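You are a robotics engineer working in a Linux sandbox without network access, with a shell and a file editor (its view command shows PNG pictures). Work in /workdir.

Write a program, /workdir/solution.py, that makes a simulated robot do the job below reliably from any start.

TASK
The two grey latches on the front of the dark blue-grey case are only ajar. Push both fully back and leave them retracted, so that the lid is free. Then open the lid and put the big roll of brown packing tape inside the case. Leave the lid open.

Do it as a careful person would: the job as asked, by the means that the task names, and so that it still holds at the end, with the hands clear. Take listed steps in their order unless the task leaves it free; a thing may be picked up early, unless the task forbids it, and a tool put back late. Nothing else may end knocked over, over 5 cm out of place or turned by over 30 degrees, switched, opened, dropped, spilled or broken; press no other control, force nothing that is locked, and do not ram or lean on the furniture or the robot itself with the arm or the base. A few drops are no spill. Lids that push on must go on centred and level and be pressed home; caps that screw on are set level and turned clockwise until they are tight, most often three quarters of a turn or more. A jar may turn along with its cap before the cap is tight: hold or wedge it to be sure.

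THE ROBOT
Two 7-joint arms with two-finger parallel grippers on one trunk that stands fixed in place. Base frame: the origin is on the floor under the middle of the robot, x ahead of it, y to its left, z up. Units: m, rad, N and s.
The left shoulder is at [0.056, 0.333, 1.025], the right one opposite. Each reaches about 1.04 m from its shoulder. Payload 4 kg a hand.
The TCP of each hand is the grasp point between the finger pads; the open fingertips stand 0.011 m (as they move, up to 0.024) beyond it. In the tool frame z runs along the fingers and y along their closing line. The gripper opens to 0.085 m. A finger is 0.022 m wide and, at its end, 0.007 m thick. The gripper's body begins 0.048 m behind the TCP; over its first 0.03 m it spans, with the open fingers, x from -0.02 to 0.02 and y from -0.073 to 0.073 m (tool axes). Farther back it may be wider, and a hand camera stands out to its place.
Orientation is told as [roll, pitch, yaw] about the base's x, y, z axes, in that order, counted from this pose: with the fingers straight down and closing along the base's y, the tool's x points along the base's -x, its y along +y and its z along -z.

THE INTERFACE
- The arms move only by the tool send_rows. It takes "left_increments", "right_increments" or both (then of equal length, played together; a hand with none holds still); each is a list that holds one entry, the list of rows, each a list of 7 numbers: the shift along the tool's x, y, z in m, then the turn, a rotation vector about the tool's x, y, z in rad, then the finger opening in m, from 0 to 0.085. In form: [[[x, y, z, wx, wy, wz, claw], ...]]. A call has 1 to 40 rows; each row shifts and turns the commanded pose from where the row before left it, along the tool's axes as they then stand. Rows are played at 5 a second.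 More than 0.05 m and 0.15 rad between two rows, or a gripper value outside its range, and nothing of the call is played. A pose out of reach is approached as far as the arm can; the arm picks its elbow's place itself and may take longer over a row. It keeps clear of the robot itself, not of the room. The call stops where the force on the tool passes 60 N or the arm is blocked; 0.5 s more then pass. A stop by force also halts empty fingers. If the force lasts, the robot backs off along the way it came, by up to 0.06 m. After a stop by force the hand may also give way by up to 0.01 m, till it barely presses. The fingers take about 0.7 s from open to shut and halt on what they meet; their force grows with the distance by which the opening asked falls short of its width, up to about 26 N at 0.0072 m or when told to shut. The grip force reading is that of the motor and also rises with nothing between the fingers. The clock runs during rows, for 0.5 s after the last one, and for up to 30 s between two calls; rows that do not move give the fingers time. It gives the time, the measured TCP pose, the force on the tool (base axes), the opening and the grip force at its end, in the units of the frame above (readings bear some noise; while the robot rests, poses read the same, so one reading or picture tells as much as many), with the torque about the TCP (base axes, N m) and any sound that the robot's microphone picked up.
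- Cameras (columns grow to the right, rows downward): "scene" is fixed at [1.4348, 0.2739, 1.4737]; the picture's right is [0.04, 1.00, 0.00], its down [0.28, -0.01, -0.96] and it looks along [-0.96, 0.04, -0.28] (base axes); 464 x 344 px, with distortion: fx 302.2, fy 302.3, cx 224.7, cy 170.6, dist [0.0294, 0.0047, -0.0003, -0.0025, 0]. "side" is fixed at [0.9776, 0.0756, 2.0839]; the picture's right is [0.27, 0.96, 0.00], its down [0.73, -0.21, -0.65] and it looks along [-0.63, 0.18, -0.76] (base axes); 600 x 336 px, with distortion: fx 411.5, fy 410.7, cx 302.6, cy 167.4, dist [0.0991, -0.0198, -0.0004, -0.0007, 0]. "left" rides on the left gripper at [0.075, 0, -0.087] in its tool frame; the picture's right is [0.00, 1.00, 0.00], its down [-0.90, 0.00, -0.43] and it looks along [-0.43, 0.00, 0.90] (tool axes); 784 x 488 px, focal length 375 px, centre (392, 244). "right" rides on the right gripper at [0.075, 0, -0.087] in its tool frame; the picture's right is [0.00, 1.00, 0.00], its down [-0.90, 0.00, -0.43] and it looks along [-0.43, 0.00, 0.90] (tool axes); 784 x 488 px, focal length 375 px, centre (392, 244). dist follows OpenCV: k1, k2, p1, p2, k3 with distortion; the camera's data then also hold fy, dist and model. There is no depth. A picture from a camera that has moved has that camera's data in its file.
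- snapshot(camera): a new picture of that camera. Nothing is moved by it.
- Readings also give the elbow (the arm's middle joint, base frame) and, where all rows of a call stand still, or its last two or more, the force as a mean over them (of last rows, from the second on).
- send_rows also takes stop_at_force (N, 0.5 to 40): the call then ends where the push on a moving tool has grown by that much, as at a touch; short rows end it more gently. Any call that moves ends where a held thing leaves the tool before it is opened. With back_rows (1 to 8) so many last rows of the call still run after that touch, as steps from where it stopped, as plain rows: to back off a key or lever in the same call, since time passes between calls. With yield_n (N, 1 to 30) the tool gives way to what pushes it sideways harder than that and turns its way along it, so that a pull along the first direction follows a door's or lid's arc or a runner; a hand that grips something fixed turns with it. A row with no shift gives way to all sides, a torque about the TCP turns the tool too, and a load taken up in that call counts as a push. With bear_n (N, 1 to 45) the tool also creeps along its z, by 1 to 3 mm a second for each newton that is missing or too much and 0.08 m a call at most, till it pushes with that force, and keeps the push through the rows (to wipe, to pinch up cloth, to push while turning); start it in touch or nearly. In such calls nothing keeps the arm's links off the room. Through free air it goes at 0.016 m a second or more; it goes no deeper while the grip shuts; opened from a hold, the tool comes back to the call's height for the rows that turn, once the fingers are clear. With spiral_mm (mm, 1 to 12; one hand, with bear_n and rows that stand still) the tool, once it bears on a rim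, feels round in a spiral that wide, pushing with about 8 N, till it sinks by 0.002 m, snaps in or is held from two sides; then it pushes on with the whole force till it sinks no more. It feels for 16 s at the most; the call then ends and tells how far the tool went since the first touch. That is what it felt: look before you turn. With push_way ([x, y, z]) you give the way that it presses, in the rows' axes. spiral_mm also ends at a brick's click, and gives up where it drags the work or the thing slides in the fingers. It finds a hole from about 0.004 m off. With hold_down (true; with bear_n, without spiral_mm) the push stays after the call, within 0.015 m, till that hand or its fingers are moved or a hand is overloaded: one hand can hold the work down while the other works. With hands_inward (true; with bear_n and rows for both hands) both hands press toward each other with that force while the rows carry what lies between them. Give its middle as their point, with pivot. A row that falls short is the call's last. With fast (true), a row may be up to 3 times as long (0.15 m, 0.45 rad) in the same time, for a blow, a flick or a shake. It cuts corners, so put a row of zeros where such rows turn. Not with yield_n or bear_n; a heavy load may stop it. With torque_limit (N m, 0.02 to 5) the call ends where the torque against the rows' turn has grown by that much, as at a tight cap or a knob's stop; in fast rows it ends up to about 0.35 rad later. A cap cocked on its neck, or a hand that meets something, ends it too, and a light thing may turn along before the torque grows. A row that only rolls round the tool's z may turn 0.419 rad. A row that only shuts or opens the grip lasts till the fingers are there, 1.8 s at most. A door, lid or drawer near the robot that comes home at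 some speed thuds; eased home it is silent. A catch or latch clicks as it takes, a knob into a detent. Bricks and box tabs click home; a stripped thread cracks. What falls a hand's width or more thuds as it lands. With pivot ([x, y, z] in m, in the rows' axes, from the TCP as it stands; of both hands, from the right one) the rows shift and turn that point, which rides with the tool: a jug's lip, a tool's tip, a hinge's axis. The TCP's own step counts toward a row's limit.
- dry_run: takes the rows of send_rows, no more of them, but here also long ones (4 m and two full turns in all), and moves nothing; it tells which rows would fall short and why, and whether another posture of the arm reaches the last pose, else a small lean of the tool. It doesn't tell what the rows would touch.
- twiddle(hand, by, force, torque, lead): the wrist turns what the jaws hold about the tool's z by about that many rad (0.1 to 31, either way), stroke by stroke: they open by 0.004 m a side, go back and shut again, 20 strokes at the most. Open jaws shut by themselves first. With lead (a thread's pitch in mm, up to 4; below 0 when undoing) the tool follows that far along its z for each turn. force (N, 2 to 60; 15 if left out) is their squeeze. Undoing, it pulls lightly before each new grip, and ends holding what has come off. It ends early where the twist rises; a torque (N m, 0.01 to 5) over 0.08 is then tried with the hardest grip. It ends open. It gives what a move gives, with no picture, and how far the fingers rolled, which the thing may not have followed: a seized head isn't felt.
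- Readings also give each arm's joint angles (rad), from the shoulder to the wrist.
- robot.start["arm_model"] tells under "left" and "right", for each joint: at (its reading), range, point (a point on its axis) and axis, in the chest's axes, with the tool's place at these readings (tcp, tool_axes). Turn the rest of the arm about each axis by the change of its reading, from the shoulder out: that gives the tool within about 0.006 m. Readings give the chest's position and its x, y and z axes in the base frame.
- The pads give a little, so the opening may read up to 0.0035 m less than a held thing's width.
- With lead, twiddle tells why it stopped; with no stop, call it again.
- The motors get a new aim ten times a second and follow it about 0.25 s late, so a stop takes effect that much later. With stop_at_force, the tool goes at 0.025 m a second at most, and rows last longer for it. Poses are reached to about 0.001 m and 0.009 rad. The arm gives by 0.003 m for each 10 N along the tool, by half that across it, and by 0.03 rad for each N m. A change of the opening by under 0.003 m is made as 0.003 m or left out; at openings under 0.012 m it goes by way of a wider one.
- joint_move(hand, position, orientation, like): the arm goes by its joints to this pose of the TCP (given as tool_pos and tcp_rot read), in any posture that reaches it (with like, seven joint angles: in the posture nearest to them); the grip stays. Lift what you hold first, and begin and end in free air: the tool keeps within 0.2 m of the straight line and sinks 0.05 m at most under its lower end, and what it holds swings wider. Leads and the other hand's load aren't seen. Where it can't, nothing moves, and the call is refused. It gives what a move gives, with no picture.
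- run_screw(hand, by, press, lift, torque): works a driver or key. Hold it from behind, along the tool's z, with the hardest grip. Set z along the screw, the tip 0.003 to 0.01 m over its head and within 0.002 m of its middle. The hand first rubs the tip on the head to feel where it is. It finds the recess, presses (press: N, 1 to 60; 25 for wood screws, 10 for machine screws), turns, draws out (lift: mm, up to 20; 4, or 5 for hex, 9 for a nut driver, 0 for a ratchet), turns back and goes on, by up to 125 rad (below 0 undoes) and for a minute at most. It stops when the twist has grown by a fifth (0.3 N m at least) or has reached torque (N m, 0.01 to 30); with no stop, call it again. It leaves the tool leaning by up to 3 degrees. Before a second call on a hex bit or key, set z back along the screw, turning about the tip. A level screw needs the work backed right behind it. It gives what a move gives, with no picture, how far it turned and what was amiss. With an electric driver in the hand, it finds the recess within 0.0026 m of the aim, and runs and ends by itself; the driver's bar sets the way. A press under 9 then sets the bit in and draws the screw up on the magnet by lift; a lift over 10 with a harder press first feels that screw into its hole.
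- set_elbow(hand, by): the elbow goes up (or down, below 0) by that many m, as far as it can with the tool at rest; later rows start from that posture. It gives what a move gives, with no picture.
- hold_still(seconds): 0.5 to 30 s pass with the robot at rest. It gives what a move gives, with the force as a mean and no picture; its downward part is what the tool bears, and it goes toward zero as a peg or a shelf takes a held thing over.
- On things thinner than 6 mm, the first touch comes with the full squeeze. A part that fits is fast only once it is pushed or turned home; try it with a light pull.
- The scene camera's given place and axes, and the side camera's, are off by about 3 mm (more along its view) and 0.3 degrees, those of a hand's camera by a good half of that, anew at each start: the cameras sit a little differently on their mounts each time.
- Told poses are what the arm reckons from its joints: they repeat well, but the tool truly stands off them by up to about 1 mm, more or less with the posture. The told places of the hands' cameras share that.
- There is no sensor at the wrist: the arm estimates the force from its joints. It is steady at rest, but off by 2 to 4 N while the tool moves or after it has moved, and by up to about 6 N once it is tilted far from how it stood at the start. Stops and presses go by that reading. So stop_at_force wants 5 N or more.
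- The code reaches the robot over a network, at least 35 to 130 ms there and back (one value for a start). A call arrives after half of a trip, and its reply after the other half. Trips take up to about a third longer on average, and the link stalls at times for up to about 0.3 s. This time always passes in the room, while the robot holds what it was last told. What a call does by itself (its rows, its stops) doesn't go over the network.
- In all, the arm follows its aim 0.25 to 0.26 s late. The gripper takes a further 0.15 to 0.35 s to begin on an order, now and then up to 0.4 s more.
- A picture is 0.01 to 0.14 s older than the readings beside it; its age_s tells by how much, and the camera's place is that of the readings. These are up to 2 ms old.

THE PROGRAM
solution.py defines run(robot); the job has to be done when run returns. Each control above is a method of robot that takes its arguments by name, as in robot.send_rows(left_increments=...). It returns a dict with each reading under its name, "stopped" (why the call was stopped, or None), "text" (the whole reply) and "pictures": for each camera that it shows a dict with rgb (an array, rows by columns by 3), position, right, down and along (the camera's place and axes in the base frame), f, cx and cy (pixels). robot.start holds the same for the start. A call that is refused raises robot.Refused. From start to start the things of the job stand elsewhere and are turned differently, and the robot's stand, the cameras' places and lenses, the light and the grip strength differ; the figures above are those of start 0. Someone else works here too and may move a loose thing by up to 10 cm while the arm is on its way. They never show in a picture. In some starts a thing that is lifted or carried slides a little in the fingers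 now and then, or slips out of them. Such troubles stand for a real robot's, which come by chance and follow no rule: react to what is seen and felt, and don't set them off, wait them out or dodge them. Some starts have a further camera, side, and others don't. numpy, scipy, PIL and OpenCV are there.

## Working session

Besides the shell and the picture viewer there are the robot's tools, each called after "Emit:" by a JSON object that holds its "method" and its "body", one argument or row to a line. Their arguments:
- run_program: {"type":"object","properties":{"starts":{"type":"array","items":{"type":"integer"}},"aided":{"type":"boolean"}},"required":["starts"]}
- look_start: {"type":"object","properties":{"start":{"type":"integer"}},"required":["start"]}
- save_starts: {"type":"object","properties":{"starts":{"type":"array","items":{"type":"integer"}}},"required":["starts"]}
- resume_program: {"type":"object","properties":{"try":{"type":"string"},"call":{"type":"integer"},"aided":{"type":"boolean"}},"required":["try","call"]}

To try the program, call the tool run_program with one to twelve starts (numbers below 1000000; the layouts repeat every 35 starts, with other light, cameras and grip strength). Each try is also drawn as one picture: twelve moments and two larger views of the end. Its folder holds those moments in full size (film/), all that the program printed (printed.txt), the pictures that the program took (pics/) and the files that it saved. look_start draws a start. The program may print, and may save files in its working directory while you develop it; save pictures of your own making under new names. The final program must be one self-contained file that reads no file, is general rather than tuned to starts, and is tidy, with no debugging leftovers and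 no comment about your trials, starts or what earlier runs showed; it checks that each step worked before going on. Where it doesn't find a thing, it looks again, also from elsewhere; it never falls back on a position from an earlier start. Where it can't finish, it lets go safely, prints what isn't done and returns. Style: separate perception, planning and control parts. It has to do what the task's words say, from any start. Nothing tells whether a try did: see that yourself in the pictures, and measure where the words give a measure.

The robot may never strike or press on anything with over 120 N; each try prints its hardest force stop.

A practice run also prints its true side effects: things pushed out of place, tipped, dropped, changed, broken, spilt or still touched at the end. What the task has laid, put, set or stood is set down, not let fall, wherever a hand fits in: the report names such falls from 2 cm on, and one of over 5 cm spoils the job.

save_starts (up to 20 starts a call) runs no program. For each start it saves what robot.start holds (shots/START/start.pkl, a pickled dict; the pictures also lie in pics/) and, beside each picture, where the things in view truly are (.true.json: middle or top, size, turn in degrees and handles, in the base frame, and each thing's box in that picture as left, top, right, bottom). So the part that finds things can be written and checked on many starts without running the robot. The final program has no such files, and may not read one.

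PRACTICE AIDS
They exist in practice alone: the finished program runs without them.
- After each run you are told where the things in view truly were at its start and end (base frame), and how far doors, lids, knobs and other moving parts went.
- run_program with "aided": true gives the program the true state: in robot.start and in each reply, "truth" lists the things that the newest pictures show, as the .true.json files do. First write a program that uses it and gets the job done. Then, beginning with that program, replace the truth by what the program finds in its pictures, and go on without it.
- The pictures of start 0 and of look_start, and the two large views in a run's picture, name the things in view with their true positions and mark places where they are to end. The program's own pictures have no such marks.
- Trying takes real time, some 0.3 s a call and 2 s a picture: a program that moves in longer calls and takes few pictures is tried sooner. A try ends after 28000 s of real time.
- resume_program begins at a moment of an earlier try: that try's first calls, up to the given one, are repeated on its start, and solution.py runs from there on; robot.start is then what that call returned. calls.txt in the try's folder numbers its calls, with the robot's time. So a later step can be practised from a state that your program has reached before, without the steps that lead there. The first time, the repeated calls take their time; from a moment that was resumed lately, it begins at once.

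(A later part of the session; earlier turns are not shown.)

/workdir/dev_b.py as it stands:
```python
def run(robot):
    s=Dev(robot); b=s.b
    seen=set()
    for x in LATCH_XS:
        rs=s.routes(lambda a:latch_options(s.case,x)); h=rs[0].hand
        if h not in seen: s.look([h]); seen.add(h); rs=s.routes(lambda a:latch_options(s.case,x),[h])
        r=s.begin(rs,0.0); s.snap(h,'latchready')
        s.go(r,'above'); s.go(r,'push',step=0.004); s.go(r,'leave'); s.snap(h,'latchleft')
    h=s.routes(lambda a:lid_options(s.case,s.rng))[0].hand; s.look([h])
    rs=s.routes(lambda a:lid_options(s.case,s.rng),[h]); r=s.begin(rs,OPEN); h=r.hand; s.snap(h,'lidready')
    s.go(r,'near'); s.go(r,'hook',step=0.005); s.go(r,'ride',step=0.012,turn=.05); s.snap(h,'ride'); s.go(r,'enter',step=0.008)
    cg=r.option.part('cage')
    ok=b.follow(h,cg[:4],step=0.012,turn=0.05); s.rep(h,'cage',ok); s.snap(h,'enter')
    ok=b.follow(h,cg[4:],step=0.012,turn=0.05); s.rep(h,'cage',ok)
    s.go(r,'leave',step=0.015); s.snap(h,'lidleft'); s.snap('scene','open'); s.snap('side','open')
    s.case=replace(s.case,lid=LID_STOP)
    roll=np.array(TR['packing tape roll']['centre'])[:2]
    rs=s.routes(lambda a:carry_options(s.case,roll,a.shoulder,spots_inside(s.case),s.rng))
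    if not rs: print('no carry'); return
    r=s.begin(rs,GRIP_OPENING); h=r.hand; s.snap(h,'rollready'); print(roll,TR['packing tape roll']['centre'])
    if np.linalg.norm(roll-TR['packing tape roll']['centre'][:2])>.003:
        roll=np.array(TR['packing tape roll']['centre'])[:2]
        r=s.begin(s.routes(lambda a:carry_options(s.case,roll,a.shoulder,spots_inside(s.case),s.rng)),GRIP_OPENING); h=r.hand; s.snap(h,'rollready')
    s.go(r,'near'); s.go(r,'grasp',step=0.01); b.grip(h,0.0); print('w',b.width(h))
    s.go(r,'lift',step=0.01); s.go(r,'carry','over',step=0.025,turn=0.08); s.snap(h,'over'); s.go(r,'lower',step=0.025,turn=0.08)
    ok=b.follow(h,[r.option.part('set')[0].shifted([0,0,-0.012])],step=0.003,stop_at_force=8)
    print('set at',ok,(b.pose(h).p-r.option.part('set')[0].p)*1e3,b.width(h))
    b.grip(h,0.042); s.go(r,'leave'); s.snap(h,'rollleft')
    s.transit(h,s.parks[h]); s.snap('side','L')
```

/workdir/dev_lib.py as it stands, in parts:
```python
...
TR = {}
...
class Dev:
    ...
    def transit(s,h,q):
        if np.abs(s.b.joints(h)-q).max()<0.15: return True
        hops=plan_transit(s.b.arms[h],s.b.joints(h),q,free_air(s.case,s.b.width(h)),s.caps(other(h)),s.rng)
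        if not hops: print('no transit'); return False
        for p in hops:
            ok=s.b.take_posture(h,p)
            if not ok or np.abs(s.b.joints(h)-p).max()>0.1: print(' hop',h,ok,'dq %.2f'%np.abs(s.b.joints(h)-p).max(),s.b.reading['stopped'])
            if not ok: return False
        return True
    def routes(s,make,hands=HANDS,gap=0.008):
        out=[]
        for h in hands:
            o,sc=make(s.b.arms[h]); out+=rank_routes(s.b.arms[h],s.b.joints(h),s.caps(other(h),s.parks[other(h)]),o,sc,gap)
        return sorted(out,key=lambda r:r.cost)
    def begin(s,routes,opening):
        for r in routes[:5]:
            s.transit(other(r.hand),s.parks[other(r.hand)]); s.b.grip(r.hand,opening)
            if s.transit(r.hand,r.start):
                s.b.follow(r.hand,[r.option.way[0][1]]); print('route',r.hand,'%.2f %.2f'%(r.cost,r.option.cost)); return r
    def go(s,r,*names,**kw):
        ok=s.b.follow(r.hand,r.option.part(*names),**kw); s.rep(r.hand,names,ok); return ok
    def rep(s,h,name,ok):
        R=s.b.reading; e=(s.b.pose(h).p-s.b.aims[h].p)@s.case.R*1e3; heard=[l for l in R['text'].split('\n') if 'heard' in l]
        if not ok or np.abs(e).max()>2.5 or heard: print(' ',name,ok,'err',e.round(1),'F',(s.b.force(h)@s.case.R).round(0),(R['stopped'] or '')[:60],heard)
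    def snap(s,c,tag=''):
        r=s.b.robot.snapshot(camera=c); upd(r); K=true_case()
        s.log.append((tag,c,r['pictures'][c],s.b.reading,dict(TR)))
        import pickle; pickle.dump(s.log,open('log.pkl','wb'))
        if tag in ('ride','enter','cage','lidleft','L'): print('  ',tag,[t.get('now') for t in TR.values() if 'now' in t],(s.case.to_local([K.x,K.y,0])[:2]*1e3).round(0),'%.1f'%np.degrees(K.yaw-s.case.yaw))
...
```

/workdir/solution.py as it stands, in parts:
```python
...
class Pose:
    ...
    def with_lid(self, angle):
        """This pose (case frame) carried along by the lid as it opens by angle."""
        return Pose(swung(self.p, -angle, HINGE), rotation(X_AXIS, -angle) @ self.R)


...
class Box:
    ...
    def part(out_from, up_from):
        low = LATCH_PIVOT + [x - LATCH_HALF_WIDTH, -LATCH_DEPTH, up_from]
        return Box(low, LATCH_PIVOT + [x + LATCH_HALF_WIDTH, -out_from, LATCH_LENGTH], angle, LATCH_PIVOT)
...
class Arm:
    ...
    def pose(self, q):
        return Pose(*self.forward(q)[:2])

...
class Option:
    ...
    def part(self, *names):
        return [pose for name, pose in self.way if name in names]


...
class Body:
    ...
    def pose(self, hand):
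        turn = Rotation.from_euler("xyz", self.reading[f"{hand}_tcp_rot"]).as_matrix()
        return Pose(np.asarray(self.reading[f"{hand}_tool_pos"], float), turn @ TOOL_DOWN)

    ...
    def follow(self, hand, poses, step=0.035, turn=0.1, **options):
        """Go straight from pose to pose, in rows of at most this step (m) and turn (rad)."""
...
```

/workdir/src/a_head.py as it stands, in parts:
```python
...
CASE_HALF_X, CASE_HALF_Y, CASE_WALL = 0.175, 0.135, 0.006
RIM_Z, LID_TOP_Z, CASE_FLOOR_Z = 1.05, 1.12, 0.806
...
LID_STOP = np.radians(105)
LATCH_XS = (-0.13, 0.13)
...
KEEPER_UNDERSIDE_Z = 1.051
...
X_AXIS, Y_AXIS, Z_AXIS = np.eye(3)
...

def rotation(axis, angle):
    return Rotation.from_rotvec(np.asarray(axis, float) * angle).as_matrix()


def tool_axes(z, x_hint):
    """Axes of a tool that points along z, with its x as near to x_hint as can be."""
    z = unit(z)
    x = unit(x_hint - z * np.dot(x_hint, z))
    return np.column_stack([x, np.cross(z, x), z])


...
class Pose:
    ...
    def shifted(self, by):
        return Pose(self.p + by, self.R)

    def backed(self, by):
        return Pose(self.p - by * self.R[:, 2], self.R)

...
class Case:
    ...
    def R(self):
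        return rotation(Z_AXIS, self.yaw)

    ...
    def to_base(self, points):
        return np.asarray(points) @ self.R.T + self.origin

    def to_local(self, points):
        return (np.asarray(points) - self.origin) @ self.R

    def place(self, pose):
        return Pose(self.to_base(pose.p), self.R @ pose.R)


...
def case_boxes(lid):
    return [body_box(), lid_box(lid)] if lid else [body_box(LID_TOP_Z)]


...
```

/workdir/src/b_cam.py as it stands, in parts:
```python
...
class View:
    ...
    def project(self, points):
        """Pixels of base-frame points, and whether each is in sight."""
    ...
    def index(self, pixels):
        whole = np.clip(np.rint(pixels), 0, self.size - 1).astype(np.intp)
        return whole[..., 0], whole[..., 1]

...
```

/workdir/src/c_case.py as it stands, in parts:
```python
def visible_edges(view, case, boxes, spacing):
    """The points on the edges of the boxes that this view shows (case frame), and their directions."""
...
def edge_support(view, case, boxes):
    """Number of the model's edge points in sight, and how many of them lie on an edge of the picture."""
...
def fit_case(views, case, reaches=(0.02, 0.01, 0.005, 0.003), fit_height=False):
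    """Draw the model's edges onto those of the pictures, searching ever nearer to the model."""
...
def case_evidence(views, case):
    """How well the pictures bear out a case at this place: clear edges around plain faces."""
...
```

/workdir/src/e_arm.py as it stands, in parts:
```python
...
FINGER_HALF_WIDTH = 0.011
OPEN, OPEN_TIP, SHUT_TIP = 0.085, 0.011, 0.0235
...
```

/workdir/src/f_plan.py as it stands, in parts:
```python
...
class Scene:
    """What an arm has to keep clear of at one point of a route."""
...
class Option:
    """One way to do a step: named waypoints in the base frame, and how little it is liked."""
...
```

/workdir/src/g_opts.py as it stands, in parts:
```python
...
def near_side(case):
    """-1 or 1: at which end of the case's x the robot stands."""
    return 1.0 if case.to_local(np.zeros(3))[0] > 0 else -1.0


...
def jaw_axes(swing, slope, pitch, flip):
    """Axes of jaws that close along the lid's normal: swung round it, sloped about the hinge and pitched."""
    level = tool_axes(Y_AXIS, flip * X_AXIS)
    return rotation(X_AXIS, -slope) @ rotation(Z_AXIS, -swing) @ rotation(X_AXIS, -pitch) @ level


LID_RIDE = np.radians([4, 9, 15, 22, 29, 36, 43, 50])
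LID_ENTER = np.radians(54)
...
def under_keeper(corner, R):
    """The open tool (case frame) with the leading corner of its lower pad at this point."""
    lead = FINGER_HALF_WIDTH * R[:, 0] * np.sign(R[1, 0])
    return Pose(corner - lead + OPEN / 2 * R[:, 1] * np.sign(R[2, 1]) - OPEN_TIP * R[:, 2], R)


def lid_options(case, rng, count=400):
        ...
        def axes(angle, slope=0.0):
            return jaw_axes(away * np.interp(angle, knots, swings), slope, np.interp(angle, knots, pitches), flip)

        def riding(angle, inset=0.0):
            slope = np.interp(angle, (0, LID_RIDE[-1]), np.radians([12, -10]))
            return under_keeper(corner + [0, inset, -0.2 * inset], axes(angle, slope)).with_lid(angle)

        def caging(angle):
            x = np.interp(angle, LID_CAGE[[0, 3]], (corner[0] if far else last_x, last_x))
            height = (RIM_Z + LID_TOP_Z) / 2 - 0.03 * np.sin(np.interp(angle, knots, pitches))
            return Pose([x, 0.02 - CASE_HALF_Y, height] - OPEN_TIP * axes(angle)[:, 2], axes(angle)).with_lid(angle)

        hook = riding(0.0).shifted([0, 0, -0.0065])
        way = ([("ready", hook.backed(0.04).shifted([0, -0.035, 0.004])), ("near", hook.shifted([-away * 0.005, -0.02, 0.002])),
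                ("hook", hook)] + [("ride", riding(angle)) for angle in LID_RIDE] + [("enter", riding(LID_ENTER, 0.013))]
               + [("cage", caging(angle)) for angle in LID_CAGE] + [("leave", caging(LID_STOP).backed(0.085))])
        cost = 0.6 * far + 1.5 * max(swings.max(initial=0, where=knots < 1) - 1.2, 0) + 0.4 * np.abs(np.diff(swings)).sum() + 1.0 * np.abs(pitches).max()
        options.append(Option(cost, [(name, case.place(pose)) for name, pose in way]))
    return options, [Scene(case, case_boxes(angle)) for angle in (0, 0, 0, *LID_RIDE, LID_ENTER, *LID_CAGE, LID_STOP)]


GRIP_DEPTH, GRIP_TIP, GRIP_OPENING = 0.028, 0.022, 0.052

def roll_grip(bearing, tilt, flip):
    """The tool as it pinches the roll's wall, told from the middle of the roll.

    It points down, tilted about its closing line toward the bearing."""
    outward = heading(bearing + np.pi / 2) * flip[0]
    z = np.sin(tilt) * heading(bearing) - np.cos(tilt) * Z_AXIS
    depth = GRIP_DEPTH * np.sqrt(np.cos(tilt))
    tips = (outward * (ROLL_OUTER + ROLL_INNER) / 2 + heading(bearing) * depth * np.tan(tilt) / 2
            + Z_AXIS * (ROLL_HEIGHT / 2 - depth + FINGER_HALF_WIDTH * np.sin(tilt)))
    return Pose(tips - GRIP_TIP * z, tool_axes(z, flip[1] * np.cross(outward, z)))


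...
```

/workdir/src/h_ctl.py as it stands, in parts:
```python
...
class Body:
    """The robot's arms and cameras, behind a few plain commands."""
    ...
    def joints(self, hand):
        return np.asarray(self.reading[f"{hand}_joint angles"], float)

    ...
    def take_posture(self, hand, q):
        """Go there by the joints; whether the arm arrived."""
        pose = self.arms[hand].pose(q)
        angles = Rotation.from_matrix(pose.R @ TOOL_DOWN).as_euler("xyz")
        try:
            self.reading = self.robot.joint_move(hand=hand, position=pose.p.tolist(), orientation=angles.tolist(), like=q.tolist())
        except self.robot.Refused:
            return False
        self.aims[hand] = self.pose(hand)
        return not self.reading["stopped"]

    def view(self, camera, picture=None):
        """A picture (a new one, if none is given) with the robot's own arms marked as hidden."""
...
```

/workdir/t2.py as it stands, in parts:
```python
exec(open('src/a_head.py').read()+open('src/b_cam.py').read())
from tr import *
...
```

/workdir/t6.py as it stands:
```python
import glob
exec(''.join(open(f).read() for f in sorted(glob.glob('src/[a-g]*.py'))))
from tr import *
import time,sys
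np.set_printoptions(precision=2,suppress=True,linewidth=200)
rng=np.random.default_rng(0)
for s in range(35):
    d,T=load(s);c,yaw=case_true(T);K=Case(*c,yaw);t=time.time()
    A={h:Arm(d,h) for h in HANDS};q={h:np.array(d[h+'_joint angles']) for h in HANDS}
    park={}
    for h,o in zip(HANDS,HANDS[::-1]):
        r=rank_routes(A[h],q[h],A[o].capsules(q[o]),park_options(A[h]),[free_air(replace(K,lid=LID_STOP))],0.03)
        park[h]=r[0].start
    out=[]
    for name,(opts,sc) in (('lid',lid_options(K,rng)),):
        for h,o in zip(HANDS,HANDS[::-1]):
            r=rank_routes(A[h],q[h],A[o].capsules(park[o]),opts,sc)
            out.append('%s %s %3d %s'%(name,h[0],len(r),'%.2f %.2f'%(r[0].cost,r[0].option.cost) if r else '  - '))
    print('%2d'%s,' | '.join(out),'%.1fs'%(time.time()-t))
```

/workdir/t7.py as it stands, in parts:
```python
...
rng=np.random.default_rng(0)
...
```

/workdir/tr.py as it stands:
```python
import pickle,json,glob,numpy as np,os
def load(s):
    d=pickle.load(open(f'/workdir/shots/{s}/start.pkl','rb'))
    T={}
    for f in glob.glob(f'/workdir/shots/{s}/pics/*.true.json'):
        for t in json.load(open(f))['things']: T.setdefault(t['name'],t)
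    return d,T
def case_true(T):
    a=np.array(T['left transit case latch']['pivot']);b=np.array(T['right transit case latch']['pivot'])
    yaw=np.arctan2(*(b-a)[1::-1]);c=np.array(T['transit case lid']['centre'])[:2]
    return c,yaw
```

```bash
cd /workdir && python3 - <<'EOF'
s=open('src/g_opts.py').read()
s=s.replace("GRIP_DEPTH, GRIP_TIP, GRIP_OPENING = 0.028,","GRIP_DEPTH, GRIP_TIP, GRIP_OPENING = 0.04,")
s=s.replace("depth = GRIP_DEPTH * np.sqrt(np.cos(tilt))","depth = GRIP_DEPTH * np.cos(tilt) ** 1.2")
s=s.replace('''        def riding(angle, inset=0.0):
            slope = np.interp(angle, (0, LID_RIDE[-1]), np.radians([12, -10]))
            return under_keeper(corner + [0, inset, -0.2 * inset], axes(angle, slope)).with_lid(angle)
''','''        def riding(angle):
            slope = np.interp(angle, (0, LID_RIDE[2]), np.radians([12, 17]))
            inset = np.interp(angle, (LID_RIDE[0], LID_RIDE[-1], LID_ENTER), (0, 0.005, 0.014))
            return under_keeper(corner + [0, inset, -0.2 * inset], axes(angle, slope)).with_lid(angle)
''').replace("riding(LID_ENTER, 0.013)","riding(LID_ENTER)")
open('src/g_opts.py','w').write(s)
s=open('dev_b.py').read()
s=s.replace("s.go(r,'carry','over',step=0.025,turn=0.08); s.snap(h,'over');","ok=s.go(r,'carry','over',step=0.025,turn=0.08); s.snap(h,'over'); print('held',np.array(TR['packing tape roll']['centre'])-b.pose(h).p,TR['packing tape roll']['tilt'],b.pose(h).p[2])\n    if not ok: return\n   ")
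s=s.replace("s.go(r,'push',step=0.004)","b.follow(h,r.option.part('push'),step=0.004)")
open('dev_b.py','w').write(s)
EOF
python3 t6.py | sed 's/lid //g; s/  */ /g' | cut -d' ' -f1-12 | paste - - - -; cat src/[a-h]*.py dev_lib.py dev_b.py > solution.py
```

```text
 0 l 41 2.15 1.09 | r 0 - 1.3s	 1 l 18 1.65 0.30 | r 0 - 1.3s	 2 l 84 1.33 0.37 | r 0 - 1.4s	 3 l 0 - | r 0 - 1.3s
 4 l 105 1.81 0.88 | r 0 - 1.4s	 5 l 15 1.85 0.41 | r 0 - 1.3s	 6 l 29 1.59 0.40 | r 0 - 1.4s	 7 l 41 2.18 1.24 | r 0 - 1.4s
 8 l 57 1.40 0.27 | r 0 - 1.5s	 9 l 11 1.86 0.46 | r 0 - 1.3s	10 l 60 2.04 0.99 | r 0 - 1.4s	11 l 41 1.75 0.20 | r 2 2.88 0.71 1.5s
12 l 0 - | r 0 - 1.2s	13 l 39 1.50 0.41 | r 0 - 1.5s	14 l 0 - | r 15 2.65 1.05 1.3s	15 l 35 1.38 0.38 | r 0 - 1.4s
16 l 5 2.99 0.49 | r 0 - 1.3s	17 l 0 - | r 0 - 1.3s	18 l 75 1.59 0.42 | r 0 - 1.5s	19 l 16 2.02 0.49 | r 0 - 1.4s
20 l 0 - | r 0 - 1.2s	21 l 0 - | r 0 - 1.2s	22 l 2 2.75 0.50 | r 0 - 1.3s	23 l 157 1.72 0.60 | r 0 - 1.6s
24 l 5 2.62 0.24 | r 0 - 1.3s	25 l 0 - | r 0 - 1.2s	26 l 52 1.26 0.27 | r 0 - 1.5s	27 l 66 1.41 0.13 | r 2 3.06 0.71 1.6s
28 l 0 - | r 0 - 1.2s	29 l 84 1.55 0.25 | r 0 - 1.4s	30 l 27 1.44 0.33 | r 0 - 1.4s	31 l 93 1.80 0.83 | r 0 - 1.5s
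32 l 102 1.43 0.31 | r 3 3.21 0.70 1.6s	33 l 49 1.37 0.12 | r 0 - 1.5s	34 l 0 - | r 0 - 1.1s	
```

Emit:
{"method": "run_program", "body": {
  "starts": [14,21,28,34],
  "aided": true
}}

```text
start 14: the program ran to its end; ended at 138 s after 62 calls; force stops 0; side effects: none; picture: runs/015_start14/film.png
truly, at the start (base frame, m): left transit case latch middle [0.259, -0.647, 1.035], turned to 25.0 degrees (shut 0.0, open 80.0); right transit case latch middle [0.227, -0.905, 1.035], turned to 25.0 degrees (shut 0.0, open 80.0); transit case lid middle [0.394, -0.795, 1.102], turned to -0.0 degrees (shut 0.0, open 105.0); packing tape roll middle [0.068, -0.708, 0.824], turned 135.0 degrees; transit case middle [0.388, -0.794, 0.925], turned -97.0 degrees
truly, at the end (base frame, m): left transit case latch middle [0.256, -0.646, 1.016], turned to 80.0 degrees (shut 0.0, open 80.0); right transit case latch middle [0.223, -0.904, 1.016], turned to 80.0 degrees (shut 0.0, open 80.0); transit case lid middle [0.614, -0.821, 1.168], turned to 105.0 degrees (shut 0.0, open 105.0); packing tape roll middle [0.458, -0.806, 0.832], turned -163.0 degrees; transit case middle [0.387, -0.793, 0.925], turned -97.0 degrees
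truly, parts that move: left transit case latch turns from 0 (shut) to 80 (open) degrees: 25 at the start, 25 to 80 on the way, 80 at the end; right transit case latch turns from 0 (shut) to 80 (open) degrees: 25 at the start, 25 to 80 on the way, 80 at the end; transit case lid turns from 0 (shut) to 105 (open) degrees: -0 at the start, -0 to 105 on the way, 105 at the end
route right 0.42 0.16
route right 0.74 0.63
route right 0.60 0.52
route right 0.30 0.13
 hop right False dq 2.04 None
 hop right True dq 0.13 None
 hop right False dq 1.32 None
route right 3.07 1.29
  ('ride',) True err [-0.1 -1.3  3.6] F [ 1. -4. -1.]  []
   ride [80.0, 80.0, 49.9] [0. 0.] 0.0
   enter [80.0, 80.0, 69.0] [-1. -0.] 0.0
   lidleft [80.0, 80.0, 105.0] [-1. -0.] 0.0
route right 0.77 0.56
[ 0.068 -0.708] [0.068, -0.708, 0.824]
w 0.0183
held [ 0.036  0.026 -0.011] 15 1.1231
  ('lower',) False err [0. 0. 0.] F [ 2. -1.  0.] stopped in row 3 (right hand): the held thing left the tool; ['heard: thud']
set at False [ 0.582 -0.002 43.6  ] 0.0
 hop right True dq 0.17 None
   L [80.0, 80.0, 105.0] [-1. -0.] 0.0

start 21: the program crashed; ended at 45 s after 19 calls; force stops 0; side effects: none; picture: runs/015_start21/film.png
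truly, at the start (base frame, m): left transit case latch middle [0.534, -0.378, 1.035], turned to 25.0 degrees (shut 0.0, open 80.0); right transit case latch middle [0.718, -0.562, 1.035], turned to 25.0 degrees (shut 0.0, open 80.0); transit case lid middle [0.733, -0.363, 1.102], turned to -0.0 degrees (shut 0.0, open 105.0); packing tape roll middle [0.621, -0.614, 0.824], turned 76.0 degrees; transit case middle [0.729, -0.367, 0.925], turned -45.0 degrees
truly, at the end (base frame, m): left transit case latch middle [0.531, -0.381, 1.016], turned to 80.0 degrees (shut 0.0, open 80.0); right transit case latch middle [0.715, -0.565, 1.016], turned to 80.0 degrees (shut 0.0, open 80.0); transit case lid middle [0.733, -0.363, 1.102], turned to -0.0 degrees (shut 0.0, open 105.0); packing tape roll middle [0.621, -0.614, 0.824], turned 76.0 degrees; transit case middle [0.729, -0.367, 0.925], turned -45.0 degrees; insulating tape middle [0.515, -0.758, 0.809], turned -45.0 degrees
truly, parts that move: left transit case latch turns from 0 (shut) to 80 (open) degrees: 25 at the start, 25 to 80 on the way, 80 at the end; right transit case latch turns from 0 (shut) to 80 (open) degrees: 25 at the start, 25 to 80 on the way, 80 at the end; transit case lid turns from 0 (shut) to 105 (open) degrees: -0 at the start, -0 to -0 on the way, -0 at the end
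route right 0.09 0.03
route right 0.82 0.52
route right 0.65 0.52
Traceback (most recent call last):
  File "solution.py", line 937, in run
    h=s.routes(lambda a:lid_options(s.case,s.rng))[0].hand; s.look([h])
      ~~~~~~~~~~~~~~~~~~~~~~~~~~~~~~~~~~~~~~~~~~~~^^^
IndexError: list index out of range

start 28: the program crashed; ended at 42 s after 19 calls; force stops 0; side effects: none; picture: runs/015_start28/film.png
truly, at the start (base frame, m): left transit case latch middle [0.555, -0.408, 1.035], turned to 25.0 degrees (shut 0.0, open 80.0); right transit case latch middle [0.726, -0.604, 1.035], turned to 25.0 degrees (shut 0.0, open 80.0); transit case lid middle [0.755, -0.406, 1.102], turned to -0.0 degrees (shut 0.0, open 105.0); packing tape roll middle [0.367, -0.665, 0.824], turned -148.0 degrees; transit case middle [0.75, -0.41, 0.925], turned -49.0 degrees
truly, at the end (base frame, m): left transit case latch middle [0.552, -0.41, 1.016], turned to 80.0 degrees (shut 0.0, open 80.0); right transit case latch middle [0.724, -0.606, 1.016], turned to 80.0 degrees (shut 0.0, open 80.0); transit case lid middle [0.755, -0.406, 1.102], turned to -0.0 degrees (shut 0.0, open 105.0); packing tape roll middle [0.367, -0.665, 0.824], turned -148.0 degrees; transit case middle [0.75, -0.41, 0.925], turned -49.0 degrees; insulating tape middle [0.521, -0.681, 0.809], turned -45.0 degrees
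truly, parts that move: left transit case latch turns from 0 (shut) to 80 (open) degrees: 25 at the start, 25 to 80 on the way, 80 at the end; right transit case latch turns from 0 (shut) to 80 (open) degrees: 25 at the start, 25 to 80 on the way, 80 at the end; transit case lid turns from 0 (shut) to 105 (open) degrees: -0 at the start, -0 to -0 on the way, -0 at the end
route right 0.09 0.03
route right 0.82 0.52
route right 0.70 0.63
Traceback (most recent call last):
  File "solution.py", line 937, in run
    h=s.routes(lambda a:lid_options(s.case,s.rng))[0].hand; s.look([h])
      ~~~~~~~~~~~~~~~~~~~~~~~~~~~~~~~~~~~~~~~~~~~~^^^
IndexError: list index out of range

start 34: the program crashed; ended at 43 s after 20 calls; force stops 0; side effects: none; picture: runs/015_start34/film.png
truly, at the start (base frame, m): left transit case latch middle [0.528, -0.411, 1.035], turned to 25.0 degrees (shut 0.0, open 80.0); right transit case latch middle [0.711, -0.595, 1.035], turned to 25.0 degrees (shut 0.0, open 80.0); transit case lid middle [0.727, -0.396, 1.102], turned to -0.0 degrees (shut 0.0, open 105.0); packing tape roll middle [0.371, -0.59, 0.824], turned 18.0 degrees; transit case middle [0.722, -0.401, 0.925], turned -45.0 degrees
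truly, at the end (base frame, m): left transit case latch middle [0.525, -0.414, 1.016], turned to 80.0 degrees (shut 0.0, open 80.0); right transit case latch middle [0.709, -0.598, 1.016], turned to 80.0 degrees (shut 0.0, open 80.0); transit case lid middle [0.727, -0.396, 1.102], turned to -0.0 degrees (shut 0.0, open 105.0); packing tape roll middle [0.371, -0.59, 0.824], turned 18.0 degrees; transit case middle [0.722, -0.401, 0.925], turned -45.0 degrees; valve manifold middle [0.919, -0.636, 0.87], turned -45.0 degrees; insulating tape middle [0.508, -0.791, 0.809], turned -45.0 degrees
truly, parts that move: left transit case latch turns from 0 (shut) to 80 (open) degrees: 25 at the start, 25 to 80 on the way, 80 at the end; right transit case latch turns from 0 (shut) to 80 (open) degrees: 25 at the start, 25 to 80 on the way, 80 at the end; transit case lid turns from 0 (shut) to 105 (open) degrees: -0 at the start, -0 to -0 on the way, -0 at the end
route right 0.11 0.03
route right 0.78 0.52
route right 0.94 0.63
Traceback (most recent call last):
  File "solution.py", line 937, in run
    h=s.routes(lambda a:lid_options(s.case,s.rng))[0].hand; s.look([h])
      ~~~~~~~~~~~~~~~~~~~~~~~~~~~~~~~~~~~~~~~~~~~~^^^
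IndexError: list index out of range
```

```bash
cd /workdir && python3 - <<'EOF'
s=open('src/g_opts.py').read()
a=s.index('LID_RIDE = '); b=s.index('GRIP_DEPTH, GRIP_TIP')
new='''LID_ANGLES = np.radians([4, 9, 15, 22, 29, 36, 43, 50, 54, 59, 63, 67, 71, 76, 81, 86, 92, 99, 105])


def under_keeper(corner, R):
    """The open tool (case frame) with the leading corner of its lower pad at this point."""
    lead = FINGER_HALF_WIDTH * R[:, 0] * np.sign(R[1, 0])
    return Pose(corner - lead + OPEN / 2 * R[:, 1] * np.sign(R[2, 1]) - OPEN_TIP * R[:, 2], R)


def lid_options(case, rng, count=400):
    """The lower of the open fingers lifts the lid by a latch's keeper, while the upper one reaches over its top.

    Near its balance, where it is light, the fingers slide farther on and along to the nearer corner.
    The lid lies loosely between them all the way, and they ease it over to its stop."""
    away = -near_side(case)
    options = []
    for _ in range(count):
        far, early, flip = rng.random() < 0.45, rng.random() < 0.4, rng.choice((-1, 1))
        keeper_x = away * LATCH_XS[far]
        last_x = keeper_x if far and rng.random() < 0.4 else -away * (CASE_HALF_X - 0.024)
        first, entering = rng.uniform((42, 10), (55, 45)) if far else rng.uniform((48, 30), (84, 84))
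        last = rng.uniform(5, 45) if last_x == keeper_x else rng.uniform(40, 100)
        entry, moved, turned = np.radians((54, 67, 80) if early else (76, 86, 99))
        knots = (0, entry / 2, entry, moved if far else entry + 0.01, turned, LID_STOP)
        swings = np.radians([first, first + (entering - first) * rng.random(), entering, entering, (entering + 3 * last) / 4, last])
        pitches = np.radians(np.r_[0, 0, 0, 0, rng.choice((0, 0, -8, -15), 2)])
        corner = np.array([keeper_x + away * np.interp(swings[:3].max(), (1.0, 1.4), (0.006, 0.0)),
                           -CASE_HALF_Y - 0.001, KEEPER_UNDERSIDE_Z])

        def axes(angle, slope=0.0):
            return jaw_axes(away * np.interp(angle, knots, swings), slope, np.interp(angle, knots, pitches), flip)

        def riding(angle):
            slope = np.interp(angle, (entry - 0.4, entry - 0.07), np.radians([12, 16 if early else 12]))
            inset = np.interp(angle, (0.1, entry - 0.07, entry), (0, 0.003, 0.013 if early else 0.003))
            return under_keeper(corner + [0, inset, -0.2 * inset], axes(angle, slope)).with_lid(angle)

        def caging(angle):
            x = np.interp(angle, (entry + 0.05, moved + 0.07), (keeper_x if far else last_x, last_x))
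            height = (RIM_Z + LID_TOP_Z) / 2 - 0.03 * np.sin(np.interp(angle, knots, pitches))
            return Pose([x, 0.02 - CASE_HALF_Y, height] - OPEN_TIP * axes(angle)[:, 2], axes(angle)).with_lid(angle)

        hook = riding(0.0).shifted([0, 0, -0.0065])
        way = ([("ready", hook.backed(0.04).shifted([0, -0.035, 0.004])), ("near", hook.shifted([-away * 0.005, -0.02, 0.002])),
                ("hook", hook)] + [("swing", riding(angle) if angle <= entry else caging(angle)) for angle in LID_ANGLES]
               + [("leave", caging(LID_STOP).backed(0.085))])
        cost = (0.6 * far + 0.3 * early + 1.5 * max(swings[:3].max() - 1.2, 0)
                + 0.4 * np.abs(np.diff(swings)).sum() + np.abs(pitches).max())
        options.append(Option(cost, [(name, case.place(pose)) for name, pose in way], (far, early)))
    return options, [Scene(case, case_boxes(angle)) for angle in (0, 0, 0, *LID_ANGLES, LID_STOP)]


'''
open('src/g_opts.py','w').write(s[:a]+new+s[b:])
s=open('t6.py').read()
s=s.replace("'%.2f %.2f'%(r[0].cost,r[0].option.cost)","'%.2f %.2f %d%d'%(r[0].cost,r[0].option.cost,*r[0].option.detail)")
open('t6.py','w').write(s)
EOF
python3 t6.py | sed 's/lid //g; s/  */ /g; s/| r 0 -//; s/ [0-9.]*s$//' | paste - - - -; python3 t7.py 21 34 28 | grep -v ' g0 /'
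```

```text
 0 l 2 3.07 1.53 11 	 1 l 133 1.47 0.16 00 	 2 l 344 0.77 0.04 00 	 3 l 85 1.47 0.18 00 
 4 l 86 2.02 0.26 00 	 5 l 136 1.32 0.19 00 	 6 l 177 1.18 0.31 00 	 7 l 7 2.26 1.45 11 
 8 l 199 1.27 0.12 00 	 9 l 84 1.45 0.20 00 	10 l 30 2.11 1.10 11 	11 l 265 1.24 0.08 00 | r 1 3.63 1.21 01
12 l 51 1.66 0.37 00 	13 l 276 1.21 0.11 00 	14 l 0 - | r 7 3.36 1.43 11	15 l 163 1.08 0.23 00 
16 l 76 1.39 0.23 00 	17 l 79 1.44 0.13 00 	18 l 280 1.20 0.17 00 	19 l 117 1.47 0.23 00 
20 l 37 1.56 0.35 00 	21 l 32 1.59 0.28 00 	22 l 94 1.35 0.09 00 	23 l 381 0.97 0.04 00 
24 l 121 1.29 0.19 00 	25 l 49 1.55 0.41 00 	26 l 241 1.06 0.28 00 	27 l 272 0.95 0.08 00 | r 5 3.44 1.09 01
28 l 29 1.51 0.33 00 | r 5 3.74 1.57 01	29 l 229 1.37 0.41 00 	30 l 215 0.97 0.20 00 	31 l 169 1.66 0.22 00 
32 l 325 1.20 0.16 00 | r 14 3.12 0.83 00	33 l 292 1.06 0.05 00 	34 l 17 1.62 0.22 00 	
21 left [-0.97  0.01] 26
    ready0:e17 j0 r18[ 0  0  0  1  0  0 17] g256 /355
    swing11:e0 j0 r3[0 0 0 2 0 0 1] g20 /59
21 right [-0.5  -0.45] 0
    swing6:e0 j0 r0[0 0 0 0 0 0 0] g1 /2
34 left [-0.98  0.04] 21
    ready0:e9 j0 r16[ 0  0  0  2  0  0 14] g190 /250
    swing11:e0 j0 r0[0 0 0 0 0 0 0] g7 /31
34 right [-0.52 -0.42] 0
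    
28 left [-1.01 -0.04] 21
    ready0:e8 j0 r15[ 0  0  0  2  0  0 13] g69 /135
    swing10:e0 j0 r0[0 0 0 0 0 0 0] g2 /35
28 right [-0.52 -0.47] 5
[-3.05 -2.2  -3.05  0.03 -3.05 -2.04 -3.05] [3.05 2.2  3.05 2.53 3.05 2.04 3.05]
```

```bash
cd /workdir && python3 - <<'EOF'
s=open('src/a_head.py').read()
s=s.replace('''def rotation(axis, angle):
    return Rotation.from_rotvec(np.asarray(axis, float) * angle).as_matrix()
''','''def rotation(axis, angle):
    return cv2.Rodrigues(np.asarray(axis, float) * angle)[0]
''')
s=s.replace('''    return np.column_stack([x, np.cross(z, x), z])''','''    return np.column_stack([x, np.cross(z, x), z])''')
open('src/a_head.py','w').write(s)
s=open('src/g_opts.py').read()
s=s.replace('''    level = tool_axes(Y_AXIS, flip * X_AXIS)
''','''    level = np.array([[flip, 0, 0], [0, 0, 1], [0, -flip, 0]])
''')
open('src/g_opts.py','w').write(s)
s=open('src/h_ctl.py').read()
s=s.replace('''        except self.robot.Refused:
''','''        except self.robot.Refused as e:
            print('REFUSED', str(e)[:200], self.joints(hand), q)
''')
open('src/h_ctl.py','w').write(s)
s=open('dev_lib.py').read()
s=s.replace("if not ok or np.abs(s.b.joints(h)-p).max()>0.1: print(' hop',h,ok,'dq %.2f'%np.abs(s.b.joints(h)-p).max(),s.b.reading['stopped'])","if ok and np.abs(s.b.joints(h)-p).max()>0.25: print(' hop',h,q0,p,s.b.joints(h),s.b.reading['text'].split('\\n')[17:-2])")
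s=s.replace("            ok=s.b.take_posture","            q0=s.b.joints(h); ok=s.b.take_posture")
s=s.replace("o,sc=make(s.b.arms[h]); out+=","for _ in range(3): o,sc=make(s.b.arms[h]); out+=")
s=s.replace("print('route',r.hand,'%.2f %.2f'%(r.cost,r.option.cost))","r.option.detail and print('route',r.hand,'%.2f %.2f'%(r.cost,r.option.cost),r.option.detail)")
open('dev_lib.py','w').write(s)
s=open('dev_b.py').read()
a=s.index("    s.go(r,'near'); s.go(r,'hook'"); b=s.index("    s.go(r,'leave',step=0.015)")
s=s[:a]+'''    s.go(r,'near'); s.go(r,'hook',step=0.005)
    cg=r.option.part('swing')
    for i,j in ((0,8),(8,10),(10,14),(14,19)):
        ok=b.follow(h,cg[i:j],step=0.012,turn=0.05); s.rep(h,'swing%d'%j,ok)
        if j in (8,14): s.snap(h,'ride')
'''+s[b:]
open('dev_b.py','w').write(s)
EOF
python3 -c "
exec(open('src/a_head.py').read())
print(tool_axes(Y_AXIS,X_AXIS),tool_axes(Y_AXIS,-X_AXIS))"; python3 t6.py | head -3; cat src/[a-h]*.py dev_lib.py dev_b.py > solution.py
```

```text
[[ 1.  0.  0.]
 [ 0.  0.  1.]
 [ 0. -1.  0.]] [[-1.  0.  0.]
 [-0.  0.  1.]
 [-0.  1.  0.]]
 0 lid l   2 3.07 1.53 11 | lid r   0   -  0.8s
 1 lid l 133 1.47 0.16 00 | lid r   0   -  1.0s
 2 lid l 344 0.77 0.04 00 | lid r   0   -  1.4s
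```

Emit:
{"method": "run_program", "body": {
  "starts": [14,21,34,0],
  "aided": true
}}

```text
start 14: the program ran to its end; ended at 146 s after 60 calls; force stops 0; side effects: none; picture: runs/016_start14/film.png
truly, at the start (base frame, m): left transit case latch middle [0.259, -0.647, 1.035], turned to 25.0 degrees (shut 0.0, open 80.0); right transit case latch middle [0.227, -0.905, 1.035], turned to 25.0 degrees (shut 0.0, open 80.0); transit case lid middle [0.394, -0.795, 1.102], turned to -0.0 degrees (shut 0.0, open 105.0); packing tape roll middle [0.068, -0.708, 0.824], turned 135.0 degrees; transit case middle [0.388, -0.794, 0.925], turned -97.0 degrees
truly, at the end (base frame, m): left transit case latch middle [0.256, -0.646, 1.016], turned to 80.0 degrees (shut 0.0, open 80.0); right transit case latch middle [0.224, -0.904, 1.016], turned to 80.0 degrees (shut 0.0, open 80.0); transit case lid middle [0.614, -0.821, 1.168], turned to 105.0 degrees (shut 0.0, open 105.0); packing tape roll middle [0.128, -0.78, 0.824], turned 135.0 degrees; transit case middle [0.387, -0.793, 0.925], turned -97.0 degrees
truly, parts that move: left transit case latch turns from 0 (shut) to 80 (open) degrees: 25 at the start, 25 to 80 on the way, 80 at the end; right transit case latch turns from 0 (shut) to 80 (open) degrees: 25 at the start, 25 to 80 on the way, 80 at the end; transit case lid turns from 0 (shut) to 105 (open) degrees: -0 at the start, -0 to 105 on the way, 105 at the end
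route right 3.19 1.60 (True, True)
  swing8 True err [-1.2 -2.   3.5] F [-0. -5. -2.]  []
   ride [80.0, 80.0, 49.9] [0. 0.] 0.0
   ride [80.0, 80.0, 77.6] [-1. -0.] 0.0
  ('leave',) True err [-3.1 -1.1 -2. ] F [ 0. -2. -1.]  []
   lidleft [80.0, 80.0, 105.0] [-1. -0.] 0.0
[ 0.068 -0.708] [0.068, -0.708, 0.824]
w 0.0
held [-0.276 -0.007 -0.313] 0 1.1372
set at False [-1.36  -0.778 -3.4  ] 0.0
   L [80.0, 80.0, 105.0] [-1. -0.] 0.0

start 21: the program ran to its end; ended at 147 s after 59 calls; force stops 0; side effects: none; picture: runs/016_start21/film.png
truly, at the start (base frame, m): left transit case latch middle [0.534, -0.378, 1.035], turned to 25.0 degrees (shut 0.0, open 80.0); right transit case latch middle [0.718, -0.562, 1.035], turned to 25.0 degrees (shut 0.0, open 80.0); transit case lid middle [0.733, -0.363, 1.102], turned to -0.0 degrees (shut 0.0, open 105.0); packing tape roll middle [0.621, -0.614, 0.824], turned 76.0 degrees; transit case middle [0.729, -0.367, 0.925], turned -45.0 degrees
truly, at the end (base frame, m): left transit case latch middle [0.531, -0.381, 1.016], turned to 80.0 degrees (shut 0.0, open 80.0); right transit case latch middle [0.715, -0.564, 1.016], turned to 80.0 degrees (shut 0.0, open 80.0); transit case lid middle [0.89, -0.206, 1.168], turned to 105.0 degrees (shut 0.0, open 105.0); packing tape roll middle [0.727, -0.291, 0.832], turned 125.0 degrees; transit case middle [0.729, -0.367, 0.925], turned -45.0 degrees
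truly, parts that move: left transit case latch turns from 0 (shut) to 80 (open) degrees: 25 at the start, 25 to 80 on the way, 80 at the end; right transit case latch turns from 0 (shut) to 80 (open) degrees: 25 at the start, 25 to 80 on the way, 80 at the end; transit case lid turns from 0 (shut) to 105 (open) degrees: -0 at the start, -0 to 105 on the way, 105 at the end
no look
route left 1.58 0.38 (False, False)
   ride [80.0, 80.0, 49.4] [0. 0.] 0.0
   ride [80.0, 80.0, 78.8] [0. 0.] 0.0
   lidleft [80.0, 80.0, 105.0] [0. 0.] 0.0
[ 0.621 -0.614] [0.621, -0.614, 0.824]
w 0.0212
held [-0.019  0.04  -0.018] 33 1.1507
set at False [ 0.327 -0.064  4.517] 0.0208
  ('leave',) True err [-1.  -2.7 -1. ] F [-1. -2.  0.]  []
   L [80.0, 80.0, 105.0] [0. 0.] 0.0

start 34: the program ran to its end; ended at 137 s after 60 calls; force stops 0; side effects: none; picture: runs/016_start34/film.png
truly, at the start (base frame, m): left transit case latch middle [0.528, -0.411, 1.035], turned to 25.0 degrees (shut 0.0, open 80.0); right transit case latch middle [0.711, -0.595, 1.035], turned to 25.0 degrees (shut 0.0, open 80.0); transit case lid middle [0.727, -0.396, 1.102], turned to -0.0 degrees (shut 0.0, open 105.0); packing tape roll middle [0.371, -0.59, 0.824], turned 18.0 degrees; transit case middle [0.722, -0.401, 0.925], turned -45.0 degrees
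truly, at the end (base frame, m): left transit case latch middle [0.525, -0.414, 1.016], turned to 80.0 degrees (shut 0.0, open 80.0); right transit case latch middle [0.709, -0.598, 1.016], turned to 80.0 degrees (shut 0.0, open 80.0); transit case lid middle [0.883, -0.239, 1.168], turned to 105.0 degrees (shut 0.0, open 105.0); packing tape roll middle [0.667, -0.337, 0.832], turned 56.0 degrees; transit case middle [0.722, -0.4, 0.925], turned -45.0 degrees
truly, parts that move: left transit case latch turns from 0 (shut) to 80 (open) degrees: 25 at the start, 25 to 80 on the way, 80 at the end; right transit case latch turns from 0 (shut) to 80 (open) degrees: 25 at the start, 25 to 80 on the way, 80 at the end; transit case lid turns from 0 (shut) to 105 (open) degrees: -0 at the start, -0 to 105 on the way, 105 at the end
no look
route left 1.58 0.45 (False, False)
  swing8 True err [-0.8 -0.4  2.6] F [ 2. -3. -4.]  []
   ride [80.0, 80.0, 50.2] [0. 0.] 0.0
  swing10 True err [ 0.2 -0.4 -2.5] F [ 1. -0. -4.]  []
   ride [80.0, 80.0, 79.4] [0. 0.] 0.0
   lidleft [80.0, 80.0, 105.0] [0. 0.] 0.0
[ 0.371 -0.59 ] [0.371, -0.59, 0.824]
w 0.0195
held [-0.036  0.01  -0.029] 30 1.1601
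set at False [ 0.849 -1.21   2.3  ] 0.0195
   L [80.0, 80.0, 105.0] [0. 0.] 0.0

start 0: the program ran to its end; ended at 144 s after 59 calls; force stops 0; side effects: none; picture: runs/016_start0/film.png
truly, at the start (base frame, m): left transit case latch middle [0.227, 0.685, 1.035], turned to 25.0 degrees (shut 0.0, open 80.0); right transit case latch middle [0.411, 0.869, 1.035], turned to 25.0 degrees (shut 0.0, open 80.0); transit case lid middle [0.211, 0.885, 1.102], turned to -0.0 degrees (shut 0.0, open 105.0); packing tape roll middle [0.503, 0.471, 0.824], turned -1.0 degrees; transit case middle [0.216, 0.88, 0.925], turned 45.0 degrees
truly, at the end (base frame, m): left transit case latch middle [0.229, 0.682, 1.016], turned to 80.0 degrees (shut 0.0, open 80.0); right transit case latch middle [0.413, 0.866, 1.016], turned to 80.0 degrees (shut 0.0, open 80.0); transit case lid middle [0.054, 1.041, 1.168], turned to 105.0 degrees (shut 0.0, open 105.0); packing tape roll middle [0.436, 0.52, 0.824], turned -3.0 degrees; transit case middle [0.216, 0.879, 0.925], turned 45.0 degrees
truly, parts that move: left transit case latch turns from 0 (shut) to 80 (open) degrees: 25 at the start, 25 to 80 on the way, 80 at the end; right transit case latch turns from 0 (shut) to 80 (open) degrees: 25 at the start, 25 to 80 on the way, 80 at the end; transit case lid turns from 0 (shut) to 105 (open) degrees: -0 at the start, -0 to 105 on the way, 105 at the end
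route left 2.77 1.33 (True, True)
   ride [80.0, 80.0, 49.8] [-1.  0.] 0.2
   ride [80.0, 80.0, 78.1] [-1. -0.] 0.0
   lidleft [80.0, 80.0, 105.0] [-1. -0.] 0.0
[0.503 0.471] [0.503, 0.471, 0.824]
w 0.0
  ('carry', 'over') True err [-2.5  0.6 -0.3] F [-0. -0. -1.]  []
held [ 0.287 -0.368 -0.31 ] 0 1.1343
  ('lower',) True err [-2.9  0.6 -0. ] F [0. 1. 1.]  []
set at False [-2.321 -1.424 -4.5  ] 0.0
   L [80.0, 80.0, 105.0] [-1. -0.] 0.0
```

```bash
cd /workdir && cat > ev.py <<'EOF'
import glob,pickle,sys,time
exec(''.join(open(f).read() for f in sorted(glob.glob('/workdir/src/[a-h]*.py'))))
from tr import load,case_true
np.set_printoptions(precision=1,suppress=True,linewidth=200)
class Fake:
    def __init__(s,start): s.start=start
def true_case(TR):
    a=np.array(TR['left transit case latch']['pivot']);b=np.array(TR['right transit case latch']['pivot'])
    yaw=np.arctan2(*(b-a)[1::-1]); c=(a+b)/2+rotation(Z_AXIS,yaw)@[0,.136,0]
    if TR['transit case lid']['now']<0.5: c=(c+np.array(TR['transit case lid']['centre']))/2
    if abs(np.degrees(yaw)-round(np.degrees(yaw)))<0.25 and round(np.degrees(yaw))%45==0: yaw=np.radians(round(np.degrees(yaw)))
    return Case(c[0],c[1],yaw,lid=np.radians(max(0,TR['transit case lid']['now'])))
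def entries(pattern,tags):
    for f in sorted(glob.glob(f'/workdir/runs/{pattern}/log.pkl')):
        s=int(f.split('start')[1].split('/')[0]); body=Body(Fake(load(s%35)[0]))
        for i,(tag,cam,pic,reading,TR) in enumerate(pickle.load(open(f,'rb'))):
            if tag in tags:
                body.reading=reading
                yield f.split('/')[3]+':%d'%i,tag,cam,body.view(cam,pic),TR,body
def draw(view,pts,name=None,col=(0,255,0),g=0.6):
    im=(255*(view.rgb[...,::-1]/255.)**g).astype(np.uint8).copy(); im[view.hidden]=im[view.hidden]//2+np.uint8([0,0,60])
    px,ok=view.project(pts)
    for p in px[ok]: cv2.circle(im,(int(round(p[0])),int(round(p[1]))),1,col,-1)
    if name: cv2.putText(im,name,(5,18),0,0.6,(0,255,255),2)
    return im
def sheet(ims,cols,k,out='v/a.png'):
    H=max(i.shape[0] for i in ims);W=max(i.shape[1] for i in ims)
    ims=[cv2.copyMakeBorder(i,0,H-i.shape[0],0,W-i.shape[1],0) for i in ims]
    while len(ims)%cols: ims.append(np.zeros_like(ims[0]))
    cv2.imwrite(out,cv2.resize(np.vstack([np.hstack(ims[i:i+cols]) for i in range(0,len(ims),cols)]),None,fx=k,fy=k,interpolation=cv2.INTER_AREA))
EOF
cat > e1.py <<'EOF'
exec(open('ev.py').read())
rng=np.random.default_rng(0); ims=[]; last=None
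for name,tag,cam,v,TR,b in entries('01[26]*',('look','latchready','lidready')):
    K=true_case(TR); far=tag=='look'
    g=replace(K,x=K.x+rng.normal(0,.008 if far else .002),y=K.y+rng.normal(0,.008 if far else .002),yaw=K.yaw+rng.normal(0,.015 if far else .005))
    F=fit_case([v],g,(0.03,0.02,0.01,0.005,0.003) if far else (0.008,0.005,0.003,0.002))
    x=np.sign(K.to_local(b.pose(cam).p)[0])*.13 if not far else 0; p=np.array([x,-.135,1.05])
    n,on=edge_support(v,F,case_boxes(0))
    print(name,tag,cam,(K.to_local(F.to_base(p))-p)[:2]*1e3,'%.2f'%np.degrees(F.yaw-K.yaw),'sup %d %.2f ev %.2f'%(n,on/max(n,1),case_evidence([v],F)))
    if name.startswith('016'): ims.append(draw(v,F.to_base(visible_edges(v,F,case_boxes(0),.01)[0]),name+tag))
sheet(ims[:15],3,.62)
EOF
python3 e1.py
```

```text
012_start14:0 look right [2.2 4.6] 0.49 sup 133 0.97 ev 0.73
012_start14:1 latchready right [1.4 2.8] 0.42 sup 59 0.93 ev 0.59
012_start14:3 latchready right [0.6 1.5] -0.34 sup 132 0.91 ev 0.60
012_start14:5 look right [ 1.3 -0.9] 1.60 sup 126 0.91 ev 0.61
012_start14:6 lidready right [  2.3 -62.7] 47.79 sup 36 0.90 ev 0.37
012_start21:0 look right [-1.   0.4] -0.12 sup 158 0.95 ev 0.70
012_start21:1 latchready right [ 0.9 -1.6] -0.58 sup 64 0.93 ev 0.58
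012_start21:3 latchready right [ 0.2 -1.8] -0.24 sup 132 0.88 ev 0.62
012_start21:5 lidready left [6.8 2.8] -0.08 sup 69 0.91 ev 0.54
012_start28:0 look right [-2.8 -1.1] 0.10 sup 159 0.96 ev 0.70
012_start28:1 latchready right [-3.1  2. ] -1.11 sup 65 0.81 ev 0.51
012_start28:3 latchready right [ 1.2 -3.2] 0.00 sup 118 0.87 ev 0.53
012_start28:5 lidready left [-3.3 -0.9] -0.25 sup 68 0.89 ev 0.53
012_start34:0 look right [-3.6 -1.1] -0.64 sup 157 0.95 ev 0.70
012_start34:1 latchready right [-2.3 -1.8] 0.15 sup 132 0.92 ev 0.63
012_start34:3 latchready right [-0.3  2.7] -0.30 sup 119 0.83 ev 0.53
012_start34:5 lidready left [-0.4  2.3] -0.31 sup 67 0.85 ev 0.44
012_start7:0 look left [1.4 3.8] -0.17 sup 139 0.93 ev 0.71
012_start7:1 latchready left [-0.8  2.5] -0.05 sup 132 0.89 ev 0.55
012_start7:3 latchready left [-1.2  1.9] -0.82 sup 58 0.90 ev 0.58
012_start7:5 look left [-5.5  2.1] -1.49 sup 134 0.91 ev 0.73
012_start7:6 lidready left [ -15.3 -104.6] 46.15 sup 25 0.88 ev 0.33
016_start0:0 look left [-2.  -1.8] -0.07 sup 132 0.94 ev 0.72
016_start0:1 latchready left [-1.4 -1.1] -0.06 sup 132 0.84 ev 0.60
016_start0:3 latchready left [-1.1 -1.8] 0.04 sup 117 0.88 ev 0.54
016_start0:5 look left [-7.5 -2.7] -0.79 sup 163 0.94 ev 0.71
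016_start0:6 lidready left [-20.4 -84.9] 29.56 sup 35 0.75 ev 0.31
016_start14:0 look right [2.  4.5] 0.54 sup 133 0.96 ev 0.74
016_start14:1 latchready right [1.  3.3] 0.52 sup 59 0.92 ev 0.57
016_start14:3 latchready right [0.9 2.6] -0.20 sup 132 0.90 ev 0.60
016_start14:5 look right [1.7 3.5] 0.55 sup 144 0.97 ev 0.72
016_start14:6 lidready right [-20.1 -79. ] 29.34 sup 34 1.00 ev 0.40
016_start21:0 look right [-1.1  0.4] -0.05 sup 158 0.95 ev 0.71
016_start21:1 latchready right [ 1.  -1.6] -0.50 sup 64 0.93 ev 0.58
016_start21:3 latchready right [ 0.2 -2. ] -0.26 sup 132 0.87 ev 0.60
016_start21:5 lidready left [5.2 1.9] 1.11 sup 13 1.00 ev 0.30
016_start34:0 look right [-12.7  -2.2] -2.59 sup 156 0.86 ev 0.63
016_start34:1 latchready right [-2.4 -1.9] 0.15 sup 132 0.91 ev 0.64
016_start34:3 latchready right [1.5 3.3] 0.13 sup 118 0.83 ev 0.52
016_start34:5 lidready left [0.6 1. ] -0.03 sup 74 0.91 ev 0.43
```

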